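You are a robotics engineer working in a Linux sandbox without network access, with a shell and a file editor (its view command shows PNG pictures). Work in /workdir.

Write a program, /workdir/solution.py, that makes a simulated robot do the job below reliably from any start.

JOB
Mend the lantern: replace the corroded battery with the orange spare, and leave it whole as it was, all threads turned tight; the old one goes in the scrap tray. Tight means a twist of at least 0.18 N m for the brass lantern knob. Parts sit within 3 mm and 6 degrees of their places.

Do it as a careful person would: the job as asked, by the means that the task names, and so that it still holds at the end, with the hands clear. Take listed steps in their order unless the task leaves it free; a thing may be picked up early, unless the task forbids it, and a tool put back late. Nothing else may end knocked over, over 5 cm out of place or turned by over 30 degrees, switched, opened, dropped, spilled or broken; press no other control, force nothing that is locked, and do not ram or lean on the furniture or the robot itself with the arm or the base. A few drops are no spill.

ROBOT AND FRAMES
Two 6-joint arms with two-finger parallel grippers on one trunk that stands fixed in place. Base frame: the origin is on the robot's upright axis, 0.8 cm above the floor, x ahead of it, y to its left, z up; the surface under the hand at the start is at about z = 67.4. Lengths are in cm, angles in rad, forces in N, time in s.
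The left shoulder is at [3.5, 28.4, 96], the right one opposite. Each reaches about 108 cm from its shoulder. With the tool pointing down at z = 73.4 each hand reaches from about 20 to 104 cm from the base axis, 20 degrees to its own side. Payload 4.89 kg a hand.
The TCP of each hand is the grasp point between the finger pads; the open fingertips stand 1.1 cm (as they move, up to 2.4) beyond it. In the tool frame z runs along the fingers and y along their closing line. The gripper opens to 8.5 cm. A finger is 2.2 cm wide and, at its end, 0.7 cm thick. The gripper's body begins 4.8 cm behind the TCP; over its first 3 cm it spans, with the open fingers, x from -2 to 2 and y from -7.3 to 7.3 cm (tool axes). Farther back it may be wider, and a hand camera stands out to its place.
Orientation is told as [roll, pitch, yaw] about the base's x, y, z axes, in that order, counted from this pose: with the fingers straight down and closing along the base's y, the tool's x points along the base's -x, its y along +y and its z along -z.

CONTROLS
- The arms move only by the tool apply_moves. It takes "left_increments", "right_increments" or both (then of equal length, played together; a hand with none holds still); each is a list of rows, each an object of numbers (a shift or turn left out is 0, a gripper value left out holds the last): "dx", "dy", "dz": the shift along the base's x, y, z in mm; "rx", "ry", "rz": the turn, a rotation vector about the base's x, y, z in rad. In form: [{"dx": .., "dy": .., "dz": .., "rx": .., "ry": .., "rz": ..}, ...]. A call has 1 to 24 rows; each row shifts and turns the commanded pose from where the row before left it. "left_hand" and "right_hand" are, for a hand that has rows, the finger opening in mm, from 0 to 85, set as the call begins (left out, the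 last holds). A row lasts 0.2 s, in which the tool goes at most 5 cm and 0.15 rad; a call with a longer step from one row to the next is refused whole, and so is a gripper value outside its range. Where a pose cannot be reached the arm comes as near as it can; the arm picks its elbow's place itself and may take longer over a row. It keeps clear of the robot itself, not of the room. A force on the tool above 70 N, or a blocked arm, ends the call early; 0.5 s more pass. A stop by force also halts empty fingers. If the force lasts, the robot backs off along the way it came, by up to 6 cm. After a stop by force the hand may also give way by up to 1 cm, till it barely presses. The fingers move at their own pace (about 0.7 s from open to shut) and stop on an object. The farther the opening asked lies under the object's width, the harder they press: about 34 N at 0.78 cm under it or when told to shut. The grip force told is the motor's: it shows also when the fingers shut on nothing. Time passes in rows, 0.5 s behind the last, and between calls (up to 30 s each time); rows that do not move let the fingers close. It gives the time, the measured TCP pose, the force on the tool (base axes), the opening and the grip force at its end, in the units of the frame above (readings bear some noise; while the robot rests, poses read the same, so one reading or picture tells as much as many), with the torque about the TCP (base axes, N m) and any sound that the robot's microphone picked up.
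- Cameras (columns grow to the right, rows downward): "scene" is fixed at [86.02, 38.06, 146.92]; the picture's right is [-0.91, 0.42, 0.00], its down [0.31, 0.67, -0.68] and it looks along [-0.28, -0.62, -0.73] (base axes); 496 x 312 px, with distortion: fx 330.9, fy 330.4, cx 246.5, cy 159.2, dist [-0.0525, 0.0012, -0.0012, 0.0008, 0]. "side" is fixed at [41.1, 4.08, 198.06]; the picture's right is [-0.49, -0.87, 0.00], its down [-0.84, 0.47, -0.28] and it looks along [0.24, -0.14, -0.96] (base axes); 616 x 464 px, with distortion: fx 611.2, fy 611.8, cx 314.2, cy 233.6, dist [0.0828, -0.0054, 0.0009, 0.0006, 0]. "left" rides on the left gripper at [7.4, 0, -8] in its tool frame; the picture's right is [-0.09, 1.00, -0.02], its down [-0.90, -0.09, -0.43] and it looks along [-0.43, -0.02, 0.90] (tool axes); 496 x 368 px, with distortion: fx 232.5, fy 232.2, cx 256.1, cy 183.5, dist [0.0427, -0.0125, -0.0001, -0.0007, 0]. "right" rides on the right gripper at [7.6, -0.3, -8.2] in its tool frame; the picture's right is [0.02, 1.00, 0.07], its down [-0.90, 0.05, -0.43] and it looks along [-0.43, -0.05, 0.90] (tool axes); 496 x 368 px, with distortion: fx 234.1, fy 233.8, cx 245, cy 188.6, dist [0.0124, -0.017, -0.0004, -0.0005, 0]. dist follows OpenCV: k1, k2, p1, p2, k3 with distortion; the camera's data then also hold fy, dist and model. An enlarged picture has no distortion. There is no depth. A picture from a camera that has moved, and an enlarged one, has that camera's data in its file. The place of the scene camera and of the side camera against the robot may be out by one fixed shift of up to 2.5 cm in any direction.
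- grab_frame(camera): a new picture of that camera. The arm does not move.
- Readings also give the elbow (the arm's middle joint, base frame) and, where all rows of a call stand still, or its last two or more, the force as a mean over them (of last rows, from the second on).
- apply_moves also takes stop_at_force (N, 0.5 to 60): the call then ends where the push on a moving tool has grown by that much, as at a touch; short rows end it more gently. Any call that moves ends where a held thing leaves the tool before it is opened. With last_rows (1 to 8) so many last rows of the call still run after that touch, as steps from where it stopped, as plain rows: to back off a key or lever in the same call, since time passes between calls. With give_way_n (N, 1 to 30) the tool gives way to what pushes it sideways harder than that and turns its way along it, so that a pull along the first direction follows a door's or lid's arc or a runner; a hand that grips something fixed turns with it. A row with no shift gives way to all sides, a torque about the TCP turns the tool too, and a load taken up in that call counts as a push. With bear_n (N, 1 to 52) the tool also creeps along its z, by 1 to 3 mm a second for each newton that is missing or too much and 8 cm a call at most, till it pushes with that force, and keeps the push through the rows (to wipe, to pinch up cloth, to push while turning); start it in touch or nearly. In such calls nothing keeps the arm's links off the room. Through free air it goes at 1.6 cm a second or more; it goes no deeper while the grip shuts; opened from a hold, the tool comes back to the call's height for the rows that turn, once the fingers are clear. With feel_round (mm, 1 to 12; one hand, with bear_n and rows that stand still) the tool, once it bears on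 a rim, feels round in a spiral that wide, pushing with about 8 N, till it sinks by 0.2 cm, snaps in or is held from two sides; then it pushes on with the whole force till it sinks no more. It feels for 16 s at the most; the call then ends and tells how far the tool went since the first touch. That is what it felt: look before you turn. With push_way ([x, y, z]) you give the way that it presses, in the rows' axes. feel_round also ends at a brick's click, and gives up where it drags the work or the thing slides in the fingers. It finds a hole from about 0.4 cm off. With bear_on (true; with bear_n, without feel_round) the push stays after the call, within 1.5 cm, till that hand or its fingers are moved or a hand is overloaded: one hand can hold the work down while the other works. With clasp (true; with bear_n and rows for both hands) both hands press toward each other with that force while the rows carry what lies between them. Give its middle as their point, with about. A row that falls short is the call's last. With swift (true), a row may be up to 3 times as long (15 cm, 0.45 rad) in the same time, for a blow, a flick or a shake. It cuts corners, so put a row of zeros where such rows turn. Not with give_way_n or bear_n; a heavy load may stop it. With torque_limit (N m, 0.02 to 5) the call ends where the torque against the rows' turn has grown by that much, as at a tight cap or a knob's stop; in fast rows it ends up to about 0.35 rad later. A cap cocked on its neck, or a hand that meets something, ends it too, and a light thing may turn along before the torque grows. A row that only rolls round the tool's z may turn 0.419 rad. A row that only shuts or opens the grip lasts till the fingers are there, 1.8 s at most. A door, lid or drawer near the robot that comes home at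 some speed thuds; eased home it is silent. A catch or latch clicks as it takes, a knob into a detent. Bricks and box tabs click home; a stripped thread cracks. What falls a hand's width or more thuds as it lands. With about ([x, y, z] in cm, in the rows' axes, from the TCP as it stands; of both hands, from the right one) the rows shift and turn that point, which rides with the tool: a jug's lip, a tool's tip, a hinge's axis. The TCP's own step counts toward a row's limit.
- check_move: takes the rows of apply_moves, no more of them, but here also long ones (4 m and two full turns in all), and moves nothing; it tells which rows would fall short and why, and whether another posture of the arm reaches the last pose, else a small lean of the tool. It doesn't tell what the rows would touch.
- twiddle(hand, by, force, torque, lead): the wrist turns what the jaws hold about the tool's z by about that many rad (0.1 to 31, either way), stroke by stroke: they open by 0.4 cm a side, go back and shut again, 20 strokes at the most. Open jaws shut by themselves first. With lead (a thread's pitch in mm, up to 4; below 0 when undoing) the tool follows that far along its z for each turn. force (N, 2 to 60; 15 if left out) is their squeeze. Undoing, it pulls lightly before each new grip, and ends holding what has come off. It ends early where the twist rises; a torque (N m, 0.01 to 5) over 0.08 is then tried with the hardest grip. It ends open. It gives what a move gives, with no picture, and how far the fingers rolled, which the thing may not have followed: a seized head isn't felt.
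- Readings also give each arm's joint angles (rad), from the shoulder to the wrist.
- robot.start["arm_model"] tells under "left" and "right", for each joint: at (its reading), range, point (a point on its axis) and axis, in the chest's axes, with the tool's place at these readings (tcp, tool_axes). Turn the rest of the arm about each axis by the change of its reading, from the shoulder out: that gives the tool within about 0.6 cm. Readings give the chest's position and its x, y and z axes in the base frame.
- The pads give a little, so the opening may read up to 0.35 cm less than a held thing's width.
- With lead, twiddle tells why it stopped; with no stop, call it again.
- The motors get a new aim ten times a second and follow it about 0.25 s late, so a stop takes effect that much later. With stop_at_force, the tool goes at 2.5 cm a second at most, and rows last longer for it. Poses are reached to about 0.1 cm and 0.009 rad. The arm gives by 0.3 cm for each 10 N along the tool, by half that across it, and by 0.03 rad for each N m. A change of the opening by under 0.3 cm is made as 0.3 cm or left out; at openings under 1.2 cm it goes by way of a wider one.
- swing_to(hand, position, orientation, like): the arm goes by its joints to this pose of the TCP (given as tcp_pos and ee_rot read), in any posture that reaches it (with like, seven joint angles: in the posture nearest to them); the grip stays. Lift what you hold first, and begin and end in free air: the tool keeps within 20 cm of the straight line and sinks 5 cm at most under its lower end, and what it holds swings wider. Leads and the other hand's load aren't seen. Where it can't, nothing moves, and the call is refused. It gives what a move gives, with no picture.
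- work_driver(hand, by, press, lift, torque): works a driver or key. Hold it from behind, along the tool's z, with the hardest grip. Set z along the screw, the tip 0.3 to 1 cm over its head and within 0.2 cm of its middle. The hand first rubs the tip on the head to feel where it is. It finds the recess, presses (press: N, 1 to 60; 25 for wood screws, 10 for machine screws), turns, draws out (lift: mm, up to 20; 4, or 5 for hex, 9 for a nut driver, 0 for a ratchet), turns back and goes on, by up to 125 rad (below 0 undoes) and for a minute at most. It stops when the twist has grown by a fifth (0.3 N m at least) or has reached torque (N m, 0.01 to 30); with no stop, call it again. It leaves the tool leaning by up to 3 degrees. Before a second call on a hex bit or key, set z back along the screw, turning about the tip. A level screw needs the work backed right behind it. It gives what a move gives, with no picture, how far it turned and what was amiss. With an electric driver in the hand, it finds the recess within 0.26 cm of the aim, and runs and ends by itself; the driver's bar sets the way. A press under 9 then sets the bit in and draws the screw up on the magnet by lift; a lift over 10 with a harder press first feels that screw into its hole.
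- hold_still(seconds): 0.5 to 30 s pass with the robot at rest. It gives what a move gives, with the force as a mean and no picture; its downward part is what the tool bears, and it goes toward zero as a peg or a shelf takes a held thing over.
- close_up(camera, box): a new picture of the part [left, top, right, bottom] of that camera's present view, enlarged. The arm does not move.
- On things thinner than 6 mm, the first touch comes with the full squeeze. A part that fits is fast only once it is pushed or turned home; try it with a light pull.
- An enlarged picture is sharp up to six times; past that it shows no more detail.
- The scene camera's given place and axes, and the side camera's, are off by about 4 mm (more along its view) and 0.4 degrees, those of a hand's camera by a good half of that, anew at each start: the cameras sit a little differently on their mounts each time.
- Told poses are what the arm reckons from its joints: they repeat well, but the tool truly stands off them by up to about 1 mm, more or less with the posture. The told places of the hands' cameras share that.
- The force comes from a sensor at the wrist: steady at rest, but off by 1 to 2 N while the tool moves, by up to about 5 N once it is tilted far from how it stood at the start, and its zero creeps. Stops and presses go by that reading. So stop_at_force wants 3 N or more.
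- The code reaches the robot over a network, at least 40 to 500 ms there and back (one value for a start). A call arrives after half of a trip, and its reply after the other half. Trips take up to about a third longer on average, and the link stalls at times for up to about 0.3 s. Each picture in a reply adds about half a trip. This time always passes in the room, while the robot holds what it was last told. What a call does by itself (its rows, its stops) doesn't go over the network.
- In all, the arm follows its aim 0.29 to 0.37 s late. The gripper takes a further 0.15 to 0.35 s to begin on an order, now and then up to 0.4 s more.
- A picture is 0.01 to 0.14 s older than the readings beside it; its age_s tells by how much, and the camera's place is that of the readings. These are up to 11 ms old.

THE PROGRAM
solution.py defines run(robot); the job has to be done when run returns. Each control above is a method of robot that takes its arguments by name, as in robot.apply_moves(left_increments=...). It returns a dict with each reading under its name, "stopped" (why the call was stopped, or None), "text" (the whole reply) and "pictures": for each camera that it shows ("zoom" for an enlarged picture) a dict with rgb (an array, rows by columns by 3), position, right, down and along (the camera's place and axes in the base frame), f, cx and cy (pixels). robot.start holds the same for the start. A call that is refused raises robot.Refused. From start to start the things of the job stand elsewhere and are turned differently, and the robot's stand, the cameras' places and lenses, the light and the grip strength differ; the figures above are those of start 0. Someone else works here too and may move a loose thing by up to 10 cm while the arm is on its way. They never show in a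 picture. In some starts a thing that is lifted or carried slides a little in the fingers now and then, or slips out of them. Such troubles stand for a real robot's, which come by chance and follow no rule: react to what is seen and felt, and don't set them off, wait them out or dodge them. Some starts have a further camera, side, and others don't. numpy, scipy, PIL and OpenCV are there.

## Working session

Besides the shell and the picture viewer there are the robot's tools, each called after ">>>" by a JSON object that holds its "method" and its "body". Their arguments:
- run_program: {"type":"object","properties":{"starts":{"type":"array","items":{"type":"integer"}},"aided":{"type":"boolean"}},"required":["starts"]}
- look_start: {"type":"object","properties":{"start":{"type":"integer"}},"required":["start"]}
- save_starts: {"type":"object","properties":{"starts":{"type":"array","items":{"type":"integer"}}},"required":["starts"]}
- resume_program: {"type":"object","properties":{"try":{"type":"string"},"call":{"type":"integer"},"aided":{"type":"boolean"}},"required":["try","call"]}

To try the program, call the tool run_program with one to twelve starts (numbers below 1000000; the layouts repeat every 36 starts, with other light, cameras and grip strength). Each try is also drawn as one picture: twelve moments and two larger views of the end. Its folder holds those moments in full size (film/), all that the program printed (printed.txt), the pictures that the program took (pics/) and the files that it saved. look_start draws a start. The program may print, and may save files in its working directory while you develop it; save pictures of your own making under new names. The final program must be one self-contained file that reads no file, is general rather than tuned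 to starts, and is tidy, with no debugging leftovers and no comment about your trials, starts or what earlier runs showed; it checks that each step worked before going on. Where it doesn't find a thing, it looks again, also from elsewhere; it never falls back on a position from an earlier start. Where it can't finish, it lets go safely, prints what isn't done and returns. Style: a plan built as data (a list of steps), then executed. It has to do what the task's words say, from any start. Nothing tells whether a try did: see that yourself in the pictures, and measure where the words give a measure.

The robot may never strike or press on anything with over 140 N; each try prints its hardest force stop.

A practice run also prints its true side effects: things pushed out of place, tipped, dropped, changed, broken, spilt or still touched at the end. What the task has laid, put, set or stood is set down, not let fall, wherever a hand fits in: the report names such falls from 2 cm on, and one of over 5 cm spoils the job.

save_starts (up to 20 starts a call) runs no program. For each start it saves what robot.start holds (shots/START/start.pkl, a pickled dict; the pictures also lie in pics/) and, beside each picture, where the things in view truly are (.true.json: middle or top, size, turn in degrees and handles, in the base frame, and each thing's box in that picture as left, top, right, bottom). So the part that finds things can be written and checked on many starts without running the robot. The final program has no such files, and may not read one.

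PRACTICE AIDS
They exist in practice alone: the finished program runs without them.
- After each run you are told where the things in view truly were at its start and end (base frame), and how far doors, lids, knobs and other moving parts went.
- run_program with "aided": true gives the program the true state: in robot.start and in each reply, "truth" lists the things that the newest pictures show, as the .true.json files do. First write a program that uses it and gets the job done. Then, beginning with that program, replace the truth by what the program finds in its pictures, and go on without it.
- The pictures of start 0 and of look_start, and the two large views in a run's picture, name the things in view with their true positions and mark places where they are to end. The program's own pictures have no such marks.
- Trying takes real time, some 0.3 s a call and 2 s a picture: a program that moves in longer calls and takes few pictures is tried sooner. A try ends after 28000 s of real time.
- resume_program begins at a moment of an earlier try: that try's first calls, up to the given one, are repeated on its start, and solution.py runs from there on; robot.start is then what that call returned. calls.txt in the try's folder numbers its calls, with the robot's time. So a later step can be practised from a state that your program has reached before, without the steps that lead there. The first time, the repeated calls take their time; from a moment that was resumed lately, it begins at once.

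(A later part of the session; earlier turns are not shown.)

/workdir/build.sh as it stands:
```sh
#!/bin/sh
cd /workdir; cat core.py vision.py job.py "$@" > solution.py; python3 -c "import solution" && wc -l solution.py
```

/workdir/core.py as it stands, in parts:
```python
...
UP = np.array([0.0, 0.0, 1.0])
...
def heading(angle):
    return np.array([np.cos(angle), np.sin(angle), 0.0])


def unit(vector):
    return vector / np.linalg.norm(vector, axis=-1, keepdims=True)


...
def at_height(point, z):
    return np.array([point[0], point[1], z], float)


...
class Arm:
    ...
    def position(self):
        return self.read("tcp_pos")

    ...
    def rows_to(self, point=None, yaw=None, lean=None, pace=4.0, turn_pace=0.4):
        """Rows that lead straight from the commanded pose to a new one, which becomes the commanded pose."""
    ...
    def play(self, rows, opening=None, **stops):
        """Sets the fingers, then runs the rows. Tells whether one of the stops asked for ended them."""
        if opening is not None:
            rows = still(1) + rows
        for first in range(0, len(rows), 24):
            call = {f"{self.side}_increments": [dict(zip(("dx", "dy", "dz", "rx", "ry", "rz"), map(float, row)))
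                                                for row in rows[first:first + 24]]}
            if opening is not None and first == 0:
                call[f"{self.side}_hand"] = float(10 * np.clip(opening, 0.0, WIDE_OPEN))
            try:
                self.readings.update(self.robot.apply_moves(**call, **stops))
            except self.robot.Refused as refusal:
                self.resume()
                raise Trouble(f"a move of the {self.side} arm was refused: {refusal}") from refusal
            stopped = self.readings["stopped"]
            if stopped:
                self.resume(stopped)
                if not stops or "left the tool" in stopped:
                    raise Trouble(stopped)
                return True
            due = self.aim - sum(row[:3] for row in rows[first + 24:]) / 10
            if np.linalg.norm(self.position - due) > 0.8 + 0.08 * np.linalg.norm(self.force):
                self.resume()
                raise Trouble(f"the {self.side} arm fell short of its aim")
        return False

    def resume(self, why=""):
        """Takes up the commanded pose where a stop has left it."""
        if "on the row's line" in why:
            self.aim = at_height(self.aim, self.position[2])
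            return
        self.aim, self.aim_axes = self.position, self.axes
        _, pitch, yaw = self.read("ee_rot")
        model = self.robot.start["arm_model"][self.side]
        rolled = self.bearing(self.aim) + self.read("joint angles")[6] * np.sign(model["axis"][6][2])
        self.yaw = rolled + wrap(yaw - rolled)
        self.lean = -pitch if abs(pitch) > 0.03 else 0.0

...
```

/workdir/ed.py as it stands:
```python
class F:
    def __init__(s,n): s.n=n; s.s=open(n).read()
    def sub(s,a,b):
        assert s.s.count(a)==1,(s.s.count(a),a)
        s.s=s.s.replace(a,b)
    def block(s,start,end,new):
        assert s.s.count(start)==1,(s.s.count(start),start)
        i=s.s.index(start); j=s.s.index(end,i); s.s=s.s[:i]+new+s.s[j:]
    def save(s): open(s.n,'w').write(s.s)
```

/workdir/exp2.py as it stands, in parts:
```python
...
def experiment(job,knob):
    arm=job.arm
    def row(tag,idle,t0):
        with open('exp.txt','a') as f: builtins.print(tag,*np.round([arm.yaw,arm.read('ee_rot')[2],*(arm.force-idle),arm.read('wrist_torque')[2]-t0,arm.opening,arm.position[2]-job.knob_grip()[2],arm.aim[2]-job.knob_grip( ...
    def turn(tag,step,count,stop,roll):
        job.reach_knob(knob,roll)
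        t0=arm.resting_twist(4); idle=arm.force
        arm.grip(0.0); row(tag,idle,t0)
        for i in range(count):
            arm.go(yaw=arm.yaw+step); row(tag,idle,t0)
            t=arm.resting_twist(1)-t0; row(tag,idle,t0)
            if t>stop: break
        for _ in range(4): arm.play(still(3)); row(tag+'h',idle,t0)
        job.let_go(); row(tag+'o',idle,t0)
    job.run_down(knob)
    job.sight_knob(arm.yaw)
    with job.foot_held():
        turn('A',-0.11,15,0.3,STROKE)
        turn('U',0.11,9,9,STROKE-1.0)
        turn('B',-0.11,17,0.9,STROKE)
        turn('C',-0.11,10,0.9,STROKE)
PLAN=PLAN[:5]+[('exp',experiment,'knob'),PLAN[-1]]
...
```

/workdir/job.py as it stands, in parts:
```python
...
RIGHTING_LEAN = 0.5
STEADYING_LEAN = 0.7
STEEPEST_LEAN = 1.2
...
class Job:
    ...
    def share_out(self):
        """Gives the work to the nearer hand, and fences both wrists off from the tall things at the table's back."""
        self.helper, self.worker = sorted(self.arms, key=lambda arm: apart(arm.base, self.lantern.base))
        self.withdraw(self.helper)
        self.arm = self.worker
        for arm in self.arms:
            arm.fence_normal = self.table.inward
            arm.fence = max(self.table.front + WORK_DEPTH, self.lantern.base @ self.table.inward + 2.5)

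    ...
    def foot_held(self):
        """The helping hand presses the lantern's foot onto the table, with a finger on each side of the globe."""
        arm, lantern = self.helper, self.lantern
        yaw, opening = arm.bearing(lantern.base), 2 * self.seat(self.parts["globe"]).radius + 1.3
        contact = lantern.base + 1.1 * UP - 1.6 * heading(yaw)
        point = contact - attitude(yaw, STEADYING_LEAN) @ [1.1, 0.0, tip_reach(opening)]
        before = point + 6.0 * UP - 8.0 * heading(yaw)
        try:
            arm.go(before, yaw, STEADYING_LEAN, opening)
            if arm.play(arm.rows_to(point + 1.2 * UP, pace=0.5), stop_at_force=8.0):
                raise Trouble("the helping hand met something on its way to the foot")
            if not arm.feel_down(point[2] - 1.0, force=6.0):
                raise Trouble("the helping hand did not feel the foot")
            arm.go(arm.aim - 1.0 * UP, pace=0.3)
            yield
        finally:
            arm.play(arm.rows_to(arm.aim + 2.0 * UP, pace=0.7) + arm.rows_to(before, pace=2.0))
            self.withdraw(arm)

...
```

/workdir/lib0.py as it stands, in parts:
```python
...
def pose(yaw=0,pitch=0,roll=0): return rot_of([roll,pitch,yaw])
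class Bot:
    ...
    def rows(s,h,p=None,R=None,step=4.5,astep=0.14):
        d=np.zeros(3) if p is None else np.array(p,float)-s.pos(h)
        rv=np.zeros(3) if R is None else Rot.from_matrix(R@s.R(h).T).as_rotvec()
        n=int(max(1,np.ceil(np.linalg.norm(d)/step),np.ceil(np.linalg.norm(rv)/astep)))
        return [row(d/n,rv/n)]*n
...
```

>>> {"method": "run_program", "body": {"starts": [0,3,4,10,14,15], "aided": true}}

```text
start 0: the program ran to its end; ended at 153 s after 63 calls; force stops 0; side effects: none; picture: runs/016_start0/film.png
truly, at the start (base frame, cm): cast lantern foot middle [84.7, -14.9, 72.9], turned -37.0 degrees; clear lantern globe middle [84.7, -14.9, 72.2], turned -37.0 degrees; solar lantern hood middle [84.7, -14.9, 76.1], turned -37.0 degrees; orange spare middle [79.1, 9.1, 71.0], turned 138.0 degrees; brass lantern knob middle [84.7, -14.9, 78.1], turned 175.0 degrees; corroded battery middle [83.7, -14.2, 72.5], turned -37.0 degrees; scrap top [80.3, -36.1, 67.8], turned -107.0 degrees; spare cell holder middle [80.9, 8.6, 68.7], turned -120.0 degrees; scrap tray middle [80.3, -36.1, 68.5], turned -107.0 degrees
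truly, at the end (base frame, cm): cast lantern foot middle [76.9, -10.8, 72.9], turned -36.0 degrees; clear lantern globe middle [76.9, -10.8, 72.2], turned -36.0 degrees; solar lantern hood middle [77.0, -10.9, 76.1], turned -36.0 degrees; orange spare middle [79.1, 9.1, 71.0], turned 138.0 degrees; brass lantern knob middle [76.9, -10.8, 78.1], turned -38.0 degrees; corroded battery middle [75.9, -10.1, 72.5], turned -36.0 degrees; scrap top [80.3, -36.1, 67.8], turned -107.0 degrees; spare cell holder middle [80.9, 8.6, 68.7], turned -120.0 degrees; scrap tray middle [80.3, -36.1, 68.5], turned -107.0 degrees; circuit drawing middle [101.2, -21.3, 67.5], its own corners [[96.6, -9.6, 67.5], [92.4, -30.3, 67.5], [105.8, -33.0, 67.6], [110.0, -12.4, 67.5]], 100% lying open; blank sheet middle [101.3, -20.8, 67.4], its own corners [[96.4, -9.3, 67.4], [92.8, -30.0, 67.4], [106.2, -32.3, 67.4], [109.8, -11.6, 67.4]], 100% lying open; tachometer button middle [97.0, -37.1, 70.2], slid to -0.0 (shut 0.0, open 0.2); optical tachometer middle [98.2, -37.0, 68.8], turned -87.0 degrees; battery tester middle [89.3, -49.1, 68.8], turned -85.0 degrees
truly, parts that move: tachometer button slides from 0 (shut) to 2 (open) mm: -0 at the start, -0 to -0 on the way, -0 at the end
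Trouble: the right arm fell short of its aim
Not done: exp; take the hands away.

start 3: the program ran to its end; ended at 61 s after 33 calls; force stops 0; side effects: none; picture: runs/016_start3/film.png
truly, at the start (base frame, cm): cast lantern foot middle [79.9, 34.5, 72.9], turned -77.0 degrees; clear lantern globe middle [79.9, 34.5, 72.3], turned -77.0 degrees; solar lantern hood middle [79.9, 34.5, 75.8], turned -77.0 degrees; orange spare middle [78.5, 49.1, 71.2], turned -29.0 degrees; brass lantern knob middle [79.9, 34.5, 77.7], turned -77.0 degrees; corroded battery middle [79.6, 35.7, 72.5], turned -77.0 degrees; scrap top [91.6, 6.6, 68.2], turned -68.0 degrees; scrap tray middle [91.6, 6.6, 68.9], turned -68.0 degrees; spare cell holder middle [76.7, 51.5, 69.0], turned -95.0 degrees
truly, at the end (base frame, cm): cast lantern foot middle [79.9, 34.5, 72.9], turned -77.0 degrees; clear lantern globe middle [79.9, 34.5, 72.3], turned -77.0 degrees; solar lantern hood middle [79.9, 34.5, 75.8], turned -77.0 degrees; orange spare middle [78.5, 49.1, 71.2], turned -29.0 degrees; brass lantern knob middle [79.9, 34.5, 77.7], turned -77.0 degrees; corroded battery middle [79.6, 35.7, 72.5], turned -77.0 degrees; scrap top [91.6, 6.6, 68.2], turned -68.0 degrees; spare cell holder middle [76.7, 51.5, 69.0], turned -95.0 degrees
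Trouble: the views of the lantern disagree
Not done: measure the lantern; bring the lantern within reach; feel the lantern's height; exp; take the hands away.

start 4: the program ran to its end; ended at 68 s after 33 calls; force stops 0; side effects: none; picture: runs/016_start4/film.png
truly, at the start (base frame, cm): cast lantern foot middle [92.3, 20.8, 69.0], turned -15.0 degrees; clear lantern globe middle [92.3, 20.8, 68.3], turned -15.0 degrees; solar lantern hood middle [92.3, 20.8, 71.8], turned -15.0 degrees; orange spare middle [90.0, 37.9, 67.2], turned 27.0 degrees; brass lantern knob middle [92.3, 20.8, 73.8], turned 91.0 degrees; corroded battery middle [91.1, 21.2, 68.6], turned -15.0 degrees; scrap top [95.0, 2.0, 64.3], turned -77.0 degrees; spare cell holder middle [88.0, 40.9, 65.1], turned -87.0 degrees
truly, at the end (base frame, cm): cast lantern foot middle [92.3, 20.8, 69.0], turned -15.0 degrees; clear lantern globe middle [92.3, 20.8, 68.3], turned -15.0 degrees; solar lantern hood middle [92.3, 20.8, 71.8], turned -15.0 degrees; orange spare middle [90.0, 37.9, 67.2], turned 27.0 degrees; brass lantern knob middle [92.3, 20.8, 73.8], turned 91.0 degrees; corroded battery middle [91.1, 21.2, 68.6], turned -15.0 degrees; scrap top [95.0, 2.0, 64.3], turned -77.0 degrees
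truly, parts that move: tachometer button slides from 0 (shut) to 2 (open) mm: -0 at the start, -0 to -0 on the way, -0 at the end
Trouble: the views of the lantern disagree
Not done: measure the lantern; bring the lantern within reach; feel the lantern's height; exp; take the hands away.

start 10: the program ran to its end; ended at 86 s after 37 calls; force stops 0; side effects: none; picture: runs/016_start10/film.png
truly, at the start (base frame, cm): cast lantern foot middle [81.1, 29.9, 72.6], turned -135.0 degrees; clear lantern globe middle [81.1, 29.9, 71.9], turned -135.0 degrees; solar lantern hood middle [81.1, 29.9, 75.4], turned -135.0 degrees; orange spare middle [80.4, 42.8, 70.8], turned -113.0 degrees; brass lantern knob middle [81.1, 29.9, 77.4], turned -19.0 degrees; corroded battery middle [81.9, 30.7, 72.2], turned -135.0 degrees; scrap top [88.3, 4.9, 67.9], turned -114.0 degrees; spare cell holder middle [79.5, 44.1, 68.7], turned -111.0 degrees
truly, at the end (base frame, cm): cast lantern foot middle [81.1, 29.9, 72.6], turned -135.0 degrees; clear lantern globe middle [81.1, 29.9, 71.9], turned -135.0 degrees; solar lantern hood middle [81.1, 29.9, 75.4], turned -135.0 degrees; orange spare middle [80.4, 42.8, 70.8], turned -113.0 degrees; brass lantern knob middle [81.1, 29.9, 77.4], turned -19.0 degrees; corroded battery middle [81.9, 30.7, 72.2], turned -135.0 degrees; scrap top [88.3, 4.9, 67.9], turned -114.0 degrees; spare cell holder middle [79.5, 44.1, 68.7], turned -111.0 degrees
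truly, parts that move: tachometer button slides from 0 (shut) to 2 (open) mm: -0 at the start, -0 to -0 on the way, -0 at the end; tester jaw slides from 8 (shut) to 0 (open) mm: 0 at the start, 0 to 0 on the way, 0 at the end; light meter power button slides from 0 (shut) to 2 (open) mm: -0 at the start, -0 to -0 on the way, -0 at the end
Trouble: the views of the lantern disagree
Not done: measure the lantern; bring the lantern within reach; feel the lantern's height; exp; take the hands away.

start 14: the program ran to its end; ended at 69 s after 36 calls; force stops 0; side effects: none; picture: runs/016_start14/film.png
truly, at the start (base frame, cm): cast lantern foot middle [92.4, -17.9, 75.0], turned -86.0 degrees; clear lantern globe middle [92.4, -17.9, 74.2], turned -86.0 degrees; solar lantern hood middle [92.4, -17.9, 78.0], turned -86.0 degrees; orange spare middle [97.7, 11.0, 73.1], turned -43.0 degrees; brass lantern knob middle [92.4, -17.9, 79.9], turned -86.0 degrees; scrap top [86.7, -35.3, 70.0], turned -95.0 degrees; scrap tray middle [86.7, -35.3, 70.8], turned -95.0 degrees
truly, at the end (base frame, cm): cast lantern foot middle [92.4, -17.9, 75.0], turned -86.0 degrees; clear lantern globe middle [92.4, -17.9, 74.2], turned -86.0 degrees; solar lantern hood middle [92.4, -17.9, 78.0], turned -86.0 degrees; orange spare middle [97.7, 11.0, 73.1], turned -43.0 degrees; brass lantern knob middle [92.4, -17.9, 79.9], turned -86.0 degrees; scrap top [86.7, -35.3, 70.0], turned -95.0 degrees
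truly, parts that move: tachometer button slides from 0 (shut) to 2 (open) mm: -0 at the start, -0 to -0 on the way, -0 at the end; light meter power button slides from 0 (shut) to 2 (open) mm: -0 at the start, -0 to -0 on the way, -0 at the end; copper pickup ring turns from -20 (shut) to 20 (open) degrees: -1.3 at the start, -1.3 to -1.3 on the way, -1.3 at the end; pickup leads turns from -4 (shut) to 30 (open) degrees: -0.7 at the start, -0.7 to -0.7 on the way, -0.7 at the end
Trouble: the views of the lantern disagree
Not done: measure the lantern; bring the lantern within reach; feel the lantern's height; exp; take the hands away.

start 15: the program ran to its end; ended at 297 s after 206 calls; force stops 0; side effects: none; picture: runs/016_start15/film.png
truly, at the start (base frame, cm): cast lantern foot middle [80.2, 7.4, 75.8], turned -74.0 degrees; clear lantern globe middle [80.2, 7.4, 75.1], turned -74.0 degrees; solar lantern hood middle [80.2, 7.4, 78.7], turned -74.0 degrees; orange spare middle [84.2, 21.2, 74.0], turned -43.0 degrees; brass lantern knob middle [80.2, 7.4, 80.6], turned -74.0 degrees; corroded battery middle [79.8, 8.5, 75.4], turned -74.0 degrees; scrap top [95.1, -20.8, 71.0], turned -106.0 degrees; spare cell holder middle [85.8, 24.0, 71.9], turned -76.0 degrees; light meter power button middle [95.4, 40.4, 72.9], slid to -0.0 (shut 0.0, open 0.2)
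truly, at the end (base frame, cm): cast lantern foot middle [78.8, 6.6, 75.8], turned -75.0 degrees; clear lantern globe middle [78.8, 6.7, 75.1], turned -75.0 degrees; solar lantern hood middle [78.8, 6.6, 78.7], turned -75.0 degrees; orange spare middle [84.2, 21.2, 74.0], turned -43.0 degrees; brass lantern knob middle [78.8, 6.6, 80.6], turned -114.0 degrees; corroded battery middle [78.5, 7.8, 75.4], turned -75.0 degrees; scrap top [95.1, -20.8, 71.0], turned -106.0 degrees
truly, parts that move: light meter power button slides from 0 (shut) to 2 (open) mm: -0 at the start, -0 to -0 on the way, -0 at the end; tachometer button slides from 0 (shut) to 2 (open) mm: -0 at the start, -0 to -0 on the way, -0 at the end; tester jaw slides from 8 (shut) to 0 (open) mm: 0 at the start, 0 to 0 on the way, 0 at the end; copper pickup ring turns from -20 (shut) to 20 (open) degrees: -0 at the start, -0 to -0 on the way, -0 at the end
The lantern is mended.
```

```bash
cd /workdir && sed -n 1,60p runs/016_start3/log.txt | cut -c1-170 | tail -32; tail -12 runs/016_start0/log.txt | cut -c1-260
```

```text
 . 2 3.1 r [61.96, -1.99, 110.05] [-0.251, 0.0] F [0.4, 0.4, 1.1] T -0.03 w 8.5
 . 4 4.9 r [62.0, -20.02, 110.02] [-0.252, 0.002] F [0.3, 0.4, 1.1] T -0.04 w 8.5
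 . 6 6.7 r [61.98, -38.01, 110.01] [-0.25, 0.0] F [0.7, 0.8, 1.0] T -0.04 w 8.5
 . 8 8.5 r [62.02, -55.98, 110.02] [-0.25, 0.002] F [-0.1, 0.6, 1.2] T -0.04 w 8.5
 . 10 9.6 l [62.0, 62.0, 109.99] [-0.252, -0.004] F [1.4, -0.2, 1.1] T 0.01 w 8.5
 . 12 11.4 l [61.95, 43.96, 110.03] [-0.252, -0.004] F [1.2, 0.1, 1.0] T 0.0 w 8.5
 . 14 13.2 l [61.99, 25.99, 110.01] [-0.252, -0.004] F [1.1, 0.3, 1.1] T -0.01 w 8.5
 . 16 15.0 l [61.97, 7.91, 109.98] [-0.252, -0.004] F [1.2, 0.2, 1.2] T 0.01 w 8.5
 likely (0.55,B[80.   34.25 67.8 ])
 < find_tray (v0,v1,v2,v3) = ([91.75  6.75 67.8 ],0.00)
. 18 30.8 l [48.01, 47.98, 99.79] [-0.003, -0.002] F [0.3, -0.1, -0.1] T 0.01 w 8.5
> measure_lantern
 > find_foot 0.67
  . 19 36.4 r [66.65, 2.54, 90.09] [-0.002, 0.84] F [-0.1, -0.3, 0.8] T 0.0 w 8.5
  . 20 39.2 r [68.4, 24.95, 82.55] [-0.002, 0.674] F [0.0, -0.1, 0.5] T 0.0 w 8.5
  < best_near v8 1.50 = (0.30,B[80.24 34.89 67.8 ])
 < find_foot = v8
 . 22 41.4 r [67.31, 24.43, 88.88] [-0.002, 0.674] F [0.3, -0.2, 0.0] T -0.01 w 8.5
 . 24 43.6 r [64.03, 28.24, 85.94] [0.0, 2.274] F [0.3, 0.0, 0.3] T 0.0 w 8.5
 . 26 46.8 r [67.9, 24.9, 84.85] [-0.003, -1.224] F [0.0, 0.0, 0.6] T 0.0 w 8.5
 . 28 48.7 r [68.31, 25.21, 82.46] [0.0, -2.101] F [0.2, -0.2, 0.9] T 0.0 w 8.5
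 < best_near v8 0.10 = (0.34,B[80.02 34.46 68.47])
 < best_near v9 0.10 = (0.50,B[79.94 34.46 68.47])
 < best_near v10 0.10 = (0.50,B[79.94 34.46 68.47])
 < best_near v11 0.10 = (0.41,B[79.94 34.46 68.47])
 < best_near v12 0.10 = (0.15,B[79.94 34.46 68.47])
 !! measure_lantern the views of the lantern disagree
> recover
 . 30 52.2 r [68.31, 25.21, 82.45] [-0.002, -2.099] F [-0.1, -0.2, 0.4] T 0.0 w 8.5
 . 31 53.3 r [68.31, 25.21, 82.45] [-0.002, -2.099] F [0.1, -0.3, 0.6] T 0.01 w 8.5
. 32 56.0 r [68.34, 25.24, 82.47] [0.0, 0.679] F [0.3, -0.1, 0.0] T 0.01 w 8.5
. 33 60.8 r [48.08, -47.93, 99.9] [0.0, 0.004] F [0.2, 0.2, 0.3] T 0.0 w 8.5
  . 55 130.4 l [76.91, -10.87, 82.58] [0.0, 2.297] F [-0.1, -0.7, -0.6] T -0.01 w 8.53
  < best_near v16 1.50 = (0.43,B[ 76.97 -10.86  67.45])
 < find_foot = v16
< sight_knob = (0.49,0.03)
. 57 135.3 r [67.24, -13.18, 76.72] [-0.696, 0.236] F [1.8, 0.7, 1.4] T -0.07 w 6.32
. 58 139.9 r [73.94, -11.54, 72.65] [-0.71, 0.234] F [0.4, 0.7, 0.4] T -0.11 w 6.32 stopped in row 1d): the force on the tool changed by as mu
. 59 142.6 r [66.18, -13.51, 76.75] [-0.7, 0.234] F [2.1, 1.2, 1.0] T -0.1 w 6.32
> recover
 . 60 144.2 l [77.1, -10.8, 82.43] [0.001, 2.301] F [-0.3, -0.5, 0.4] T -0.01 w 8.53
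 . 61 145.7 l [77.1, -10.8, 82.43] [0.001, 2.301] F [-0.1, -0.3, 0.2] T -0.02 w 8.53
. 62 148.6 l [77.09, -10.82, 82.43] [-0.002, -0.48] F [-0.5, -0.4, 0.5] T -0.01 w 8.53
. 63 153.1 l [48.13, 47.97, 99.24] [0.003, 0.012] F [-0.2, -0.7, 0.1] T 0.0 w 8.53
```

```bash
cd /workdir && grep -n "^58\b\|^ *58 " runs/016_start0/calls.txt | cut -c1-500; grep -A14 "< sight_knob" runs/016_start15/log.txt | sed -n 17,32p | cut -c1-200; grep -rhoE "the commanded pose[^.]*" runs/00[2-8]*/printed.txt | sort | uniq -c; python3 pl1.py 016; awk '{print $1,$4,$5,$6,"T",$7,"w",$8,$11-$12,$12,$13,"H",$15,$16,$17}' runs/016_start15/exp.txt | awk 'NR%2' | tail -45
```

```text
58:58 139.9 s apply_moves
. 60 111.2 l [76.63, 7.31, 73.83] [-0.698, -0.29] F [-0.7, 1.0, 1.1] T -0.05 w 6.24 stopped in row 1): the force on the tool changed by as muc
. 61 112.7 l [76.63, 7.31, 73.78] [-0.712, -0.291] F [-3.4, 2.2, 19.3] T -0.04 w 6.32
> reach_knob knob 2.78
 > sight_knob 3.22
  > find_foot 3.22
   . 62 114.0 r [78.66, 6.69, 84.93] [-0.002, -3.065] F [1.0, 0.2, 0.2] T -0.02 w 8.53
   < best_near v17 1.50 = (0.43,B[78.65  6.72 70.62])
  < find_foot = v17
 < sight_knob = (0.53,0.03)
 . 64 116.5 r [78.61, 6.68, 84.0] [0.0, -3.065] F [0.7, 0.3, 1.0] T 0.02 w 3.27
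 . 65 118.0 r [78.62, 6.67, 82.45] [0.0, -3.065] F [0.6, 0.1, 0.8] T 0.01 w 3.27
 . 66 118.9 r [78.69, 6.76, 82.51] [0.0, -3.065] F [0.7, 0.1, 0.0] T 0.0 w 3.27
< reach_knob = 0.03
. 67 120.2 r [78.69, 6.75, 82.51] [0.0, -3.065] F [0.5, 0.3, 0.0] T -0.01 w 3.27
. 68 121.5 r [78.69, 6.75, 82.51] [0.0, -3.065] F [0.6, 0.4, 0.1] T 0.0 w 3.27
. 69 122.8 r [78.69, 6.75, 82.51] [0.0, -3.065] F [0.6, 0.3, 0.0] T 0.0 w 3.27
      2 the commanded pose is now the measured one
      1 the commanded pose is now the measured one']
     21 the commanded pose now lies on the row's line, as far along as the tool got
U 0.3 -0.9 1.1 T -0.022 w 2.08 -27 -74.0 -74.0 H -2.6 2.0 19.3
U 0.2 -2.8 1.4 T -0.212 w 2.08 -22 -73.0 -73.0 H -2.8 1.9 19.4
U -1.3 -4.0 1.8 T -0.182 w 2.08 -16 -73.0 -73.0 H -2.2 2.3 19.2
U -1.2 -3.7 0.6 T -0.112 w 2.08 -9 -73.0 -73.0 H -2.6 2.5 19.5
U 1.7 -0.7 1.4 T -0.062 w 2.08 -3 -73.0 -73.0 H -2.4 2.2 19.1
U 2.0 -0.9 0.6 T -0.053 w 2.08 2 -73.0 -73.0 H -2.3 2.5 19.6
U 0.4 -1.1 1.6 T -0.032 w 2.08 8 -73.0 -73.0 H -2.4 2.3 19.3
U 1.4 -0.1 0.8 T -0.012 w 2.08 15 -73.0 -73.0 H -2.5 2.5 19.5
U 1.0 -0.2 1.7 T 0.008 w 2.08 21 -73.0 -73.0 H -2.4 2.4 19.8
U 1.6 -0.1 1.5 T -0.022 w 2.08 28 -73.0 -73.0 H -2.4 2.4 19.5
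Uh 1.7 -0.2 1.6 T -0.022 w 2.08 28 -73.0 -73.0 H -2.5 2.2 19.6
Uh 1.5 0.0 1.3 T -0.022 w 2.08 28 -73.0 -73.0 H -2.4 2.4 19.3
B 0.1 0.9 0.3 T 0.003 w 2.08 28 -73.0 -73.0 H -2.0 1.9 19.3
B -2.4 1.0 2.2 T -0.018 w 2.08 22 -73.0 -73.0 H -1.3 2.3 19.3
B -2.0 0.1 2.0 T -0.008 w 2.08 16 -73.0 -73.0 H -1.4 1.9 18.9
B 2.6 0.2 2.4 T -0.018 w 2.08 12 -73.0 -73.0 H -1.9 2.0 19.7
B 2.8 0.5 3.0 T -0.018 w 2.08 4 -73.0 -73.0 H -1.6 2.1 19.3
B 2.9 0.6 2.1 T 0.032 w 2.08 -2 -73.0 -73.0 H -1.7 1.8 19.7
B 2.6 1.1 2.6 T 0.062 w 2.08 -1 -73.0 -73.0 H -1.6 1.9 19.3
B 3.0 0.0 2.3 T 0.103 w 2.13 -3 -74.0 -73.0 H -1.5 1.6 19.3
B 1.2 -0.4 0.4 T 0.092 w 2.13 -3 -74.0 -74.0 H -1.8 1.9 19.2
B 1.8 -1.0 0.4 T 0.122 w 2.13 -10 -74.0 -74.0 H -1.4 1.8 19.6
B 3.0 0.5 0.1 T 0.073 w 2.13 -7 -74.0 -74.0 H -1.8 1.8 19.3
B 1.9 0.7 0.9 T 0.103 w 2.13 -13 -74.0 -74.0 H -1.8 1.6 18.9
B 2.5 2.4 0.5 T 0.012 w 2.08 -16 -74.0 -74.0 H -1.8 1.6 18.7
B 4.9 -1.3 1.0 T 0.192 w 2.05 -18 -74.0 -74.0 H -0.9 1.8 18.9
B 2.9 0.3 1.0 T 0.112 w 2.08 -24 -74.0 -74.0 H -2.2 1.8 19.6
B 1.7 0.9 0.2 T 0.252 w 2.08 -29 -74.0 -74.0 H -1.9 1.6 19.3
B 1.9 0.1 -0.4 T 0.362 w 2.08 -33 -74.0 -74.0 H -1.6 1.4 19.0
B 2.5 1.4 0.4 T 0.442 w 2.08 -38 -74.0 -74.0 H -1.0 1.6 18.7
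Bh 2.6 0.6 0.5 T 0.242 w 2.08 -38 -74.0 -74.0 H -1.9 1.1 19.0
Bh 2.6 0.8 0.5 T 0.182 w 2.08 -38 -74.0 -74.0 H -2.0 1.5 19.0
C -0.1 -1.2 0.3 T 0.008 w 2.13 -38 -74.0 -74.0 H -1.5 1.2 19.0
C 0.7 -0.2 1.4 T 0.168 w 2.08 -38 -74.0 -74.0 H -1.5 1.3 19.3
C -3.0 -0.8 1.5 T 0.308 w 2.05 -38 -74.0 -74.0 H -1.4 1.1 18.8
C 0.0 -0.2 1.4 T 0.458 w 2.08 -39 -74.0 -74.0 H -1.0 1.5 18.8
C -2.6 0.2 1.1 T 0.378 w 2.13 -39 -74.0 -74.0 H -1.1 0.9 18.6
C 2.6 -0.5 1.2 T 0.278 w 2.13 -39 -74.0 -74.0 H -0.9 1.5 19.0
C -0.5 1.9 -0.4 T 0.188 w 2.08 -39 -74.0 -74.0 H -1.1 1.0 19.3
C -0.7 -2.0 -0.1 T 0.328 w 2.05 -38 -75.0 -74.0 H -1.2 1.1 19.4
C -0.9 1.1 1.8 T 0.498 w 2.13 -39 -75.0 -75.0 H -1.0 1.2 18.8
C 1.1 -0.8 0.1 T 0.398 w 2.13 -39 -75.0 -75.0 H -1.4 1.2 18.9
C 0.1 2.5 -0.1 T 0.298 w 2.13 -39 -75.0 -75.0 H -1.1 1.2 18.9
Ch 0.2 2.5 -0.2 T 0.228 w 2.13 -39 -75.0 -75.0 H -1.3 0.9 19.3
Ch 0.3 2.5 0.0 T 0.178 w 2.13 -40 -75.0 -75.0 H -1.2 0.8 19.3
```

View /workdir/runs/016_start15/film.png

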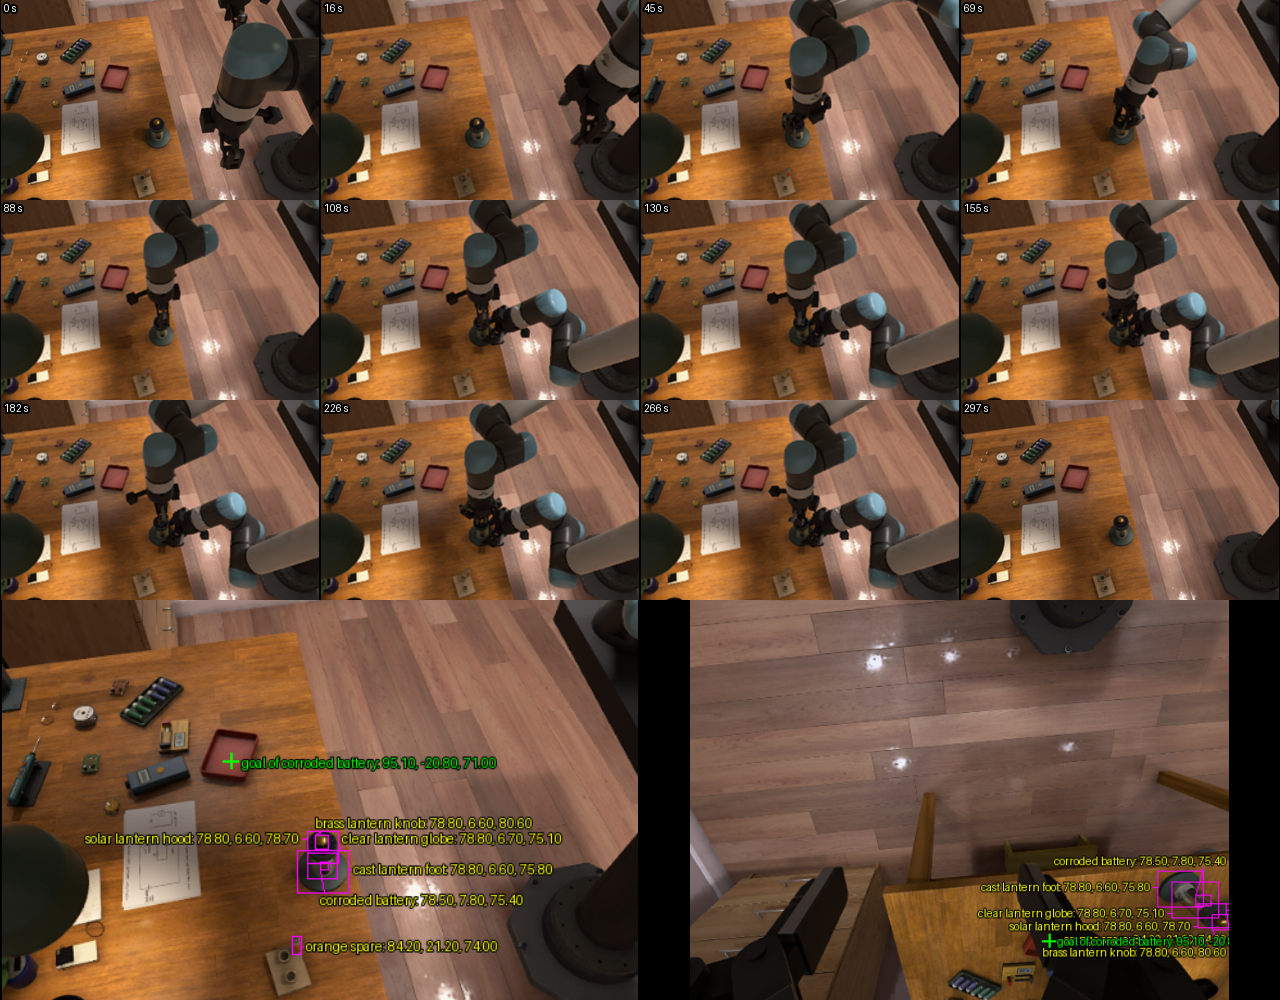

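```bash
cd /workdir && python3 - <<'E'
import cv2,glob,numpy as np
fs=sorted(glob.glob('runs/016_start15/film/*'))
g=lambda f,b:cv2.resize(((cv2.imread(f)[b[1]:b[3],b[0]:b[2]]/255.)**.5*255).astype(np.uint8),(420,420),interpolation=cv2.INTER_CUBIC)
cv2.imwrite('v/a.png',np.hstack([g(fs[0],(380,150,580,350)),g(fs[6],(240,160,400,320)),g(fs[9],(240,160,400,320))]))
E
```

```text
(no output)
```

View /workdir/v/a.png

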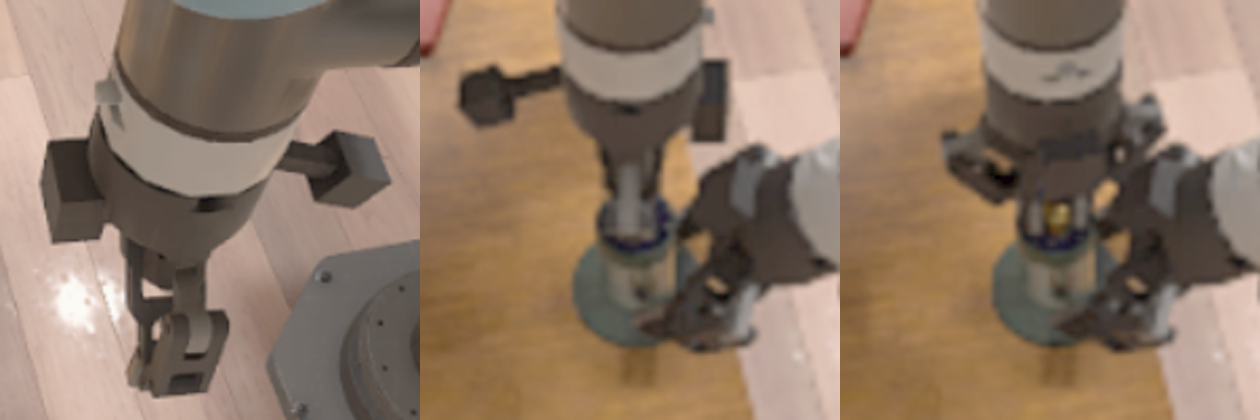

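```bash
cd /workdir && awk '$1~/^A/{printf "%s %s/%s/%s  ",$1,$7,$8,$11-$12}' runs/016_start15/exp.txt; echo; grep -B2 -A3 "stopped" runs/016_start15/log.txt | sed -n 8,14p | cut -c1-180; python3 - <<'E'
from ed import F
j=F('job.py')
j.sub("self.helper, self.worker = sorted(self.arms, key=lambda arm: apart","self.worker, self.helper = sorted(self.arms, key=lambda arm: apart")
j.sub("STEADYING_LEAN = 0.7","STEADYING_LEAN = 0.8")
j.sub("1.1 * UP - 1.6 * heading(yaw)","1.05 * UP - 2.1 * heading(yaw)")
j.sub("point + 6.0 * UP - 8.0 * heading(yaw)","point + 5.0 * UP - 9.0 * heading(yaw)")
j.sub("arm.rows_to(point + 1.2 * UP, pace=0.5)","arm.rows_to(point + 0.8 * UP, pace=0.5)")
j.sub("arm.rows_to(arm.aim + 2.0 * UP, pace=0.7)","arm.rows_to(arm.aim + 1.6 * UP, pace=0.7)")
j.save()
c=F('core.py')
c.sub('''                self.resume(stopped)
''','''                self.resume(rows[-1][:3] if "on the row's line" in stopped else None)
''')
c.sub('''    def resume(self, why=""):
        """Takes up the commanded pose where a stop has left it."""
        if "on the row's line" in why:
            self.aim = at_height(self.aim, self.position[2])
            return
''','''    def resume(self, line=None):
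        """Takes up the commanded pose where a stop has left it: on the line of the move, or at the measured pose."""
        if np.any(line):
            self.aim = self.aim + (self.position - self.aim) @ unit(line) * unit(line)
            return
''')
c.save()
E
sed -i "s/turn('B',-0.11,17/turn('B',-0.11,15/; s/turn('C',-0.11,10/turn('C',-0.2,7/; s/turn('U',0.11,9,9,STROKE-1.0)/turn('U',0.11,7,9,STROKE-0.8)/" exp2.py; ./build.sh dev.py exp2.py
```

```text
A 0.012/2.08/-2  A 0.162/2.08/-8  A 0.112/2.08/-8  A 0.212/2.08/-13  A 0.202/2.08/-13  A 0.302/2.08/-18  A 0.232/2.08/-18  A 0.392/2.08/-23  A 0.283/2.08/-22  A 0.452/2.08/-26  A 0.342/2.08/-26  Ah 0.252/2.08/-27  Ah 0.212/2.08/-27  Ah 0.173/2.08/-27  Ah 0.152/2.08/-27  Ao 0.002/3.48/-27  
 < reach_knob = 0.00
 . 52 93.5 r [78.64, 6.71, 82.52] [-0.002, -3.069] F [-1.5, -1.5, 11.5] T 0.01 w 2.08
 . 53 94.6 r [78.62, 6.72, 82.51] [0.0, -3.107] F [0.8, -0.3, 0.9] T -0.05 w 2.08 stopped in row 2): the torque grew by the amount asked; th
 . 54 95.5 r [78.64, 6.72, 82.51] [-0.001, -3.105] F [-2.4, -1.3, 0.7] T -0.02 w 2.08
 . 55 97.2 r [78.71, 6.69, 82.51] [-0.002, -3.065] F [0.8, -0.2, 0.3] T 0.02 w 3.27
> sight_knob 3.22
--
1427 solution.py
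```

>>> {"method": "run_program", "body": {"starts": [0,3,4,10,14], "aided": true}}

```text
start 0: the program ran to its end; ended at 342 s after 183 calls; force stops 0; side effects: none; picture: runs/017_start0/film.png
truly, at the start (base frame, cm): cast lantern foot middle [84.7, -14.9, 72.9], turned -37.0 degrees; clear lantern globe middle [84.7, -14.9, 72.2], turned -37.0 degrees; solar lantern hood middle [84.7, -14.9, 76.1], turned -37.0 degrees; orange spare middle [79.1, 9.1, 71.0], turned 138.0 degrees; brass lantern knob middle [84.7, -14.9, 78.1], turned 175.0 degrees; corroded battery middle [83.7, -14.2, 72.5], turned -37.0 degrees; scrap top [80.3, -36.1, 67.8], turned -107.0 degrees; spare cell holder middle [80.9, 8.6, 68.7], turned -120.0 degrees; scrap tray middle [80.3, -36.1, 68.5], turned -107.0 degrees
truly, at the end (base frame, cm): cast lantern foot middle [85.0, -14.9, 72.9], turned -37.0 degrees; clear lantern globe middle [85.0, -15.0, 72.2], turned -38.0 degrees; solar lantern hood middle [85.0, -14.9, 76.1], turned -36.0 degrees; orange spare middle [79.1, 9.1, 71.0], turned 138.0 degrees; brass lantern knob middle [85.0, -14.9, 78.1], turned -76.0 degrees; corroded battery middle [84.0, -14.1, 72.5], turned -37.0 degrees; scrap top [80.3, -36.1, 67.8], turned -107.0 degrees
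truly, parts that move: tachometer button slides from 0 (shut) to 2 (open) mm: -0 at the start, -0 to -0 on the way, -0 at the end; tester jaw slides from 9 (shut) to 0 (open) mm: 0 at the start, 0 to 0 on the way, 0 at the end
The lantern is mended.

start 3: the program ran to its end; ended at 223 s after 149 calls; force stops 0; side effects: none; picture: runs/017_start3/film.png
truly, at the start (base frame, cm): cast lantern foot middle [79.9, 34.5, 72.9], turned -77.0 degrees; clear lantern globe middle [79.9, 34.5, 72.3], turned -77.0 degrees; solar lantern hood middle [79.9, 34.5, 75.8], turned -77.0 degrees; orange spare middle [78.5, 49.1, 71.2], turned -29.0 degrees; brass lantern knob middle [79.9, 34.5, 77.7], turned -77.0 degrees; corroded battery middle [79.6, 35.7, 72.5], turned -77.0 degrees; scrap top [91.6, 6.6, 68.2], turned -68.0 degrees; scrap tray middle [91.6, 6.6, 68.9], turned -68.0 degrees; spare cell holder middle [76.7, 51.5, 69.0], turned -95.0 degrees
truly, at the end (base frame, cm): cast lantern foot middle [80.3, 34.5, 72.9], turned -85.0 degrees; clear lantern globe middle [80.3, 34.5, 72.3], turned -85.0 degrees; solar lantern hood middle [80.2, 34.6, 75.8], turned -85.0 degrees; orange spare middle [78.5, 49.1, 71.2], turned -29.0 degrees; brass lantern knob middle [80.3, 34.5, 77.7], turned -95.0 degrees; corroded battery middle [80.1, 35.7, 72.5], turned -85.0 degrees; scrap top [91.6, 6.6, 68.2], turned -68.0 degrees; spare cell holder middle [76.7, 51.5, 69.0], turned -95.0 degrees
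truly, parts that move: copper pickup ring turns from -20 (shut) to 20 (open) degrees: -0 at the start, -0 to -0 on the way, -0 at the end
Trouble: the right arm fell short of its aim
Not done: exp; take the hands away.

start 4: the program ran to its end; ended at 301 s after 170 calls; force stops 0; side effects: none; picture: runs/017_start4/film.png
truly, at the start (base frame, cm): cast lantern foot middle [92.3, 20.8, 69.0], turned -15.0 degrees; clear lantern globe middle [92.3, 20.8, 68.3], turned -15.0 degrees; solar lantern hood middle [92.3, 20.8, 71.8], turned -15.0 degrees; orange spare middle [90.0, 37.9, 67.2], turned 27.0 degrees; brass lantern knob middle [92.3, 20.8, 73.8], turned 91.0 degrees; corroded battery middle [91.1, 21.2, 68.6], turned -15.0 degrees; scrap top [95.0, 2.0, 64.3], turned -77.0 degrees; spare cell holder middle [88.0, 40.9, 65.1], turned -87.0 degrees
truly, at the end (base frame, cm): cast lantern foot middle [92.8, 20.9, 69.0], turned -35.0 degrees; clear lantern globe middle [92.8, 20.8, 68.3], turned -34.0 degrees; solar lantern hood middle [92.8, 20.8, 71.8], turned -34.0 degrees; orange spare middle [90.0, 37.9, 67.2], turned 27.0 degrees; brass lantern knob middle [92.8, 20.9, 73.7], turned -80.0 degrees; corroded battery middle [91.7, 21.6, 68.6], turned -35.0 degrees; scrap top [95.0, 2.0, 64.3], turned -77.0 degrees; scrap tray middle [95.0, 2.0, 65.0], turned -77.0 degrees; spare cell holder middle [88.0, 40.9, 65.1], turned -87.0 degrees; tachometer button middle [110.3, 5.6, 66.8], slid to -0.0 (shut 0.0, open 0.2); circuit drawing middle [111.9, 20.1, 64.0], its own corners [[104.0, 29.2, 64.0], [106.8, 9.3, 64.0], [119.7, 11.1, 64.1], [116.9, 30.9, 64.0]], 100% lying open; blank sheet middle [111.8, 20.6, 63.9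], its own corners [[103.7, 29.4, 64.0], [107.1, 9.6, 63.9], [119.9, 11.8, 63.9], [116.5, 31.6, 63.9]], 100% lying open; optical tachometer middle [111.4, 5.8, 65.4], turned -79.0 degrees; yellow rotor middle [123.3, 10.2, 65.7], turned -104.0 degrees; battery middle [107.5, -18.0, 64.9], turned 51.0 degrees; battery tester middle [118.5, -6.4, 65.3], turned -98.0 degrees
truly, parts that move: tachometer button slides from 0 (shut) to 2 (open) mm: -0 at the start, -0 to -0 on the way, -0 at the end
Trouble: the right arm fell short of its aim
Not done: exp; take the hands away.

start 10: the program ran to its end; ended at 400 s after 202 calls; force stops 0; side effects: the hand isn't clear of gl globe; picture: runs/017_start10/film.png
truly, at the start (base frame, cm): cast lantern foot middle [81.1, 29.9, 72.6], turned -135.0 degrees; clear lantern globe middle [81.1, 29.9, 71.9], turned -135.0 degrees; solar lantern hood middle [81.1, 29.9, 75.4], turned -135.0 degrees; orange spare middle [80.4, 42.8, 70.8], turned -113.0 degrees; brass lantern knob middle [81.1, 29.9, 77.4], turned -19.0 degrees; corroded battery middle [81.9, 30.7, 72.2], turned -135.0 degrees; scrap top [88.3, 4.9, 67.9], turned -114.0 degrees; spare cell holder middle [79.5, 44.1, 68.7], turned -111.0 degrees
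truly, at the end (base frame, cm): cast lantern foot middle [81.2, 30.0, 72.6], turned -139.0 degrees; clear lantern globe middle [81.3, 30.0, 71.9], turned -140.0 degrees; solar lantern hood middle [81.2, 30.0, 75.4], turned -140.0 degrees; orange spare middle [80.4, 42.8, 70.8], turned -113.0 degrees; brass lantern knob middle [81.2, 30.0, 77.3], turned -159.0 degrees; corroded battery middle [82.1, 30.8, 72.2], turned -139.0 degrees; scrap top [88.3, 4.9, 67.9], turned -114.0 degrees; spare cell holder middle [79.5, 44.1, 68.7], turned -111.0 degrees; blank sheet middle [100.4, 24.2, 67.6], its own corners [[91.8, 32.5, 67.6], [96.4, 13.0, 67.6], [109.0, 15.9, 67.6], [104.5, 35.4, 67.6]], 100% lying open; circuit drawing middle [100.5, 23.7, 67.6], its own corners [[92.1, 32.2, 67.6], [96.1, 12.6, 67.6], [108.8, 15.1, 67.7], [104.9, 34.8, 67.6]], 100% lying open; scrap tray middle [88.3, 4.9, 68.6], turned -114.0 degrees; light meter power button middle [88.8, 56.4, 69.6], slid to -0.0 (shut 0.0, open 0.2); solar transmitter board middle [105.4, 41.1, 68.2], turned -73.0 degrees; black plastic cover middle [101.2, 50.0, 68.5], turned -31.0 degrees; light meter middle [89.5, 59.2, 69.0], turned -13.0 degrees; tachometer button middle [104.9, 7.6, 70.1], slid to -0.0 (shut 0.0, open 0.2)
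truly, parts that move: light meter power button slides from 0 (shut) to 2 (open) mm: -0 at the start, -0 to -0 on the way, -0 at the end; copper pickup ring turns from -20 (shut) to 20 (open) degrees: -2.6 at the start, -2.6 to -2.6 on the way, -2.6 at the end; tachometer button slides from 0 (shut) to 2 (open) mm: -0 at the start, -0 to -0 on the way, -0 at the end
Trouble: stopped in row 4 (right hand): the held thing left the tool; the commanded pose is now the measured one
Not done: exp; take the hands away.

start 14: the program ran to its end; ended at 160 s after 84 calls; force stops 0; side effects: none; picture: runs/017_start14/film.png
truly, at the start (base frame, cm): cast lantern foot middle [92.4, -17.9, 75.0], turned -86.0 degrees; clear lantern globe middle [92.4, -17.9, 74.2], turned -86.0 degrees; solar lantern hood middle [92.4, -17.9, 78.0], turned -86.0 degrees; orange spare middle [97.7, 11.0, 73.1], turned -43.0 degrees; brass lantern knob middle [92.4, -17.9, 79.9], turned -86.0 degrees; scrap top [86.7, -35.3, 70.0], turned -95.0 degrees; scrap tray middle [86.7, -35.3, 70.8], turned -95.0 degrees
truly, at the end (base frame, cm): cast lantern foot middle [90.5, -18.4, 75.0], turned -91.0 degrees; clear lantern globe middle [90.5, -18.4, 74.2], turned -91.0 degrees; solar lantern hood middle [90.4, -18.5, 78.0], turned -91.0 degrees; orange spare middle [97.7, 11.0, 73.1], turned -43.0 degrees; brass lantern knob middle [90.5, -18.4, 79.9], turned -118.0 degrees; scrap top [86.7, -35.3, 70.0], turned -95.0 degrees
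truly, parts that move: tachometer button slides from 0 (shut) to 2 (open) mm: -0 at the start, -0 to -0 on the way, -0 at the end; pickup leads turns from -4 (shut) to 30 (open) degrees: -0.7 at the start, -0.7 to -0.7 on the way, -0.7 at the end; copper pickup ring turns from -20 (shut) to 20 (open) degrees: -1.3 at the start, -1.3 to -1.3 on the way, -1.3 at the end
Trouble: the left arm fell short of its aim
Not done: exp; take the hands away.
```

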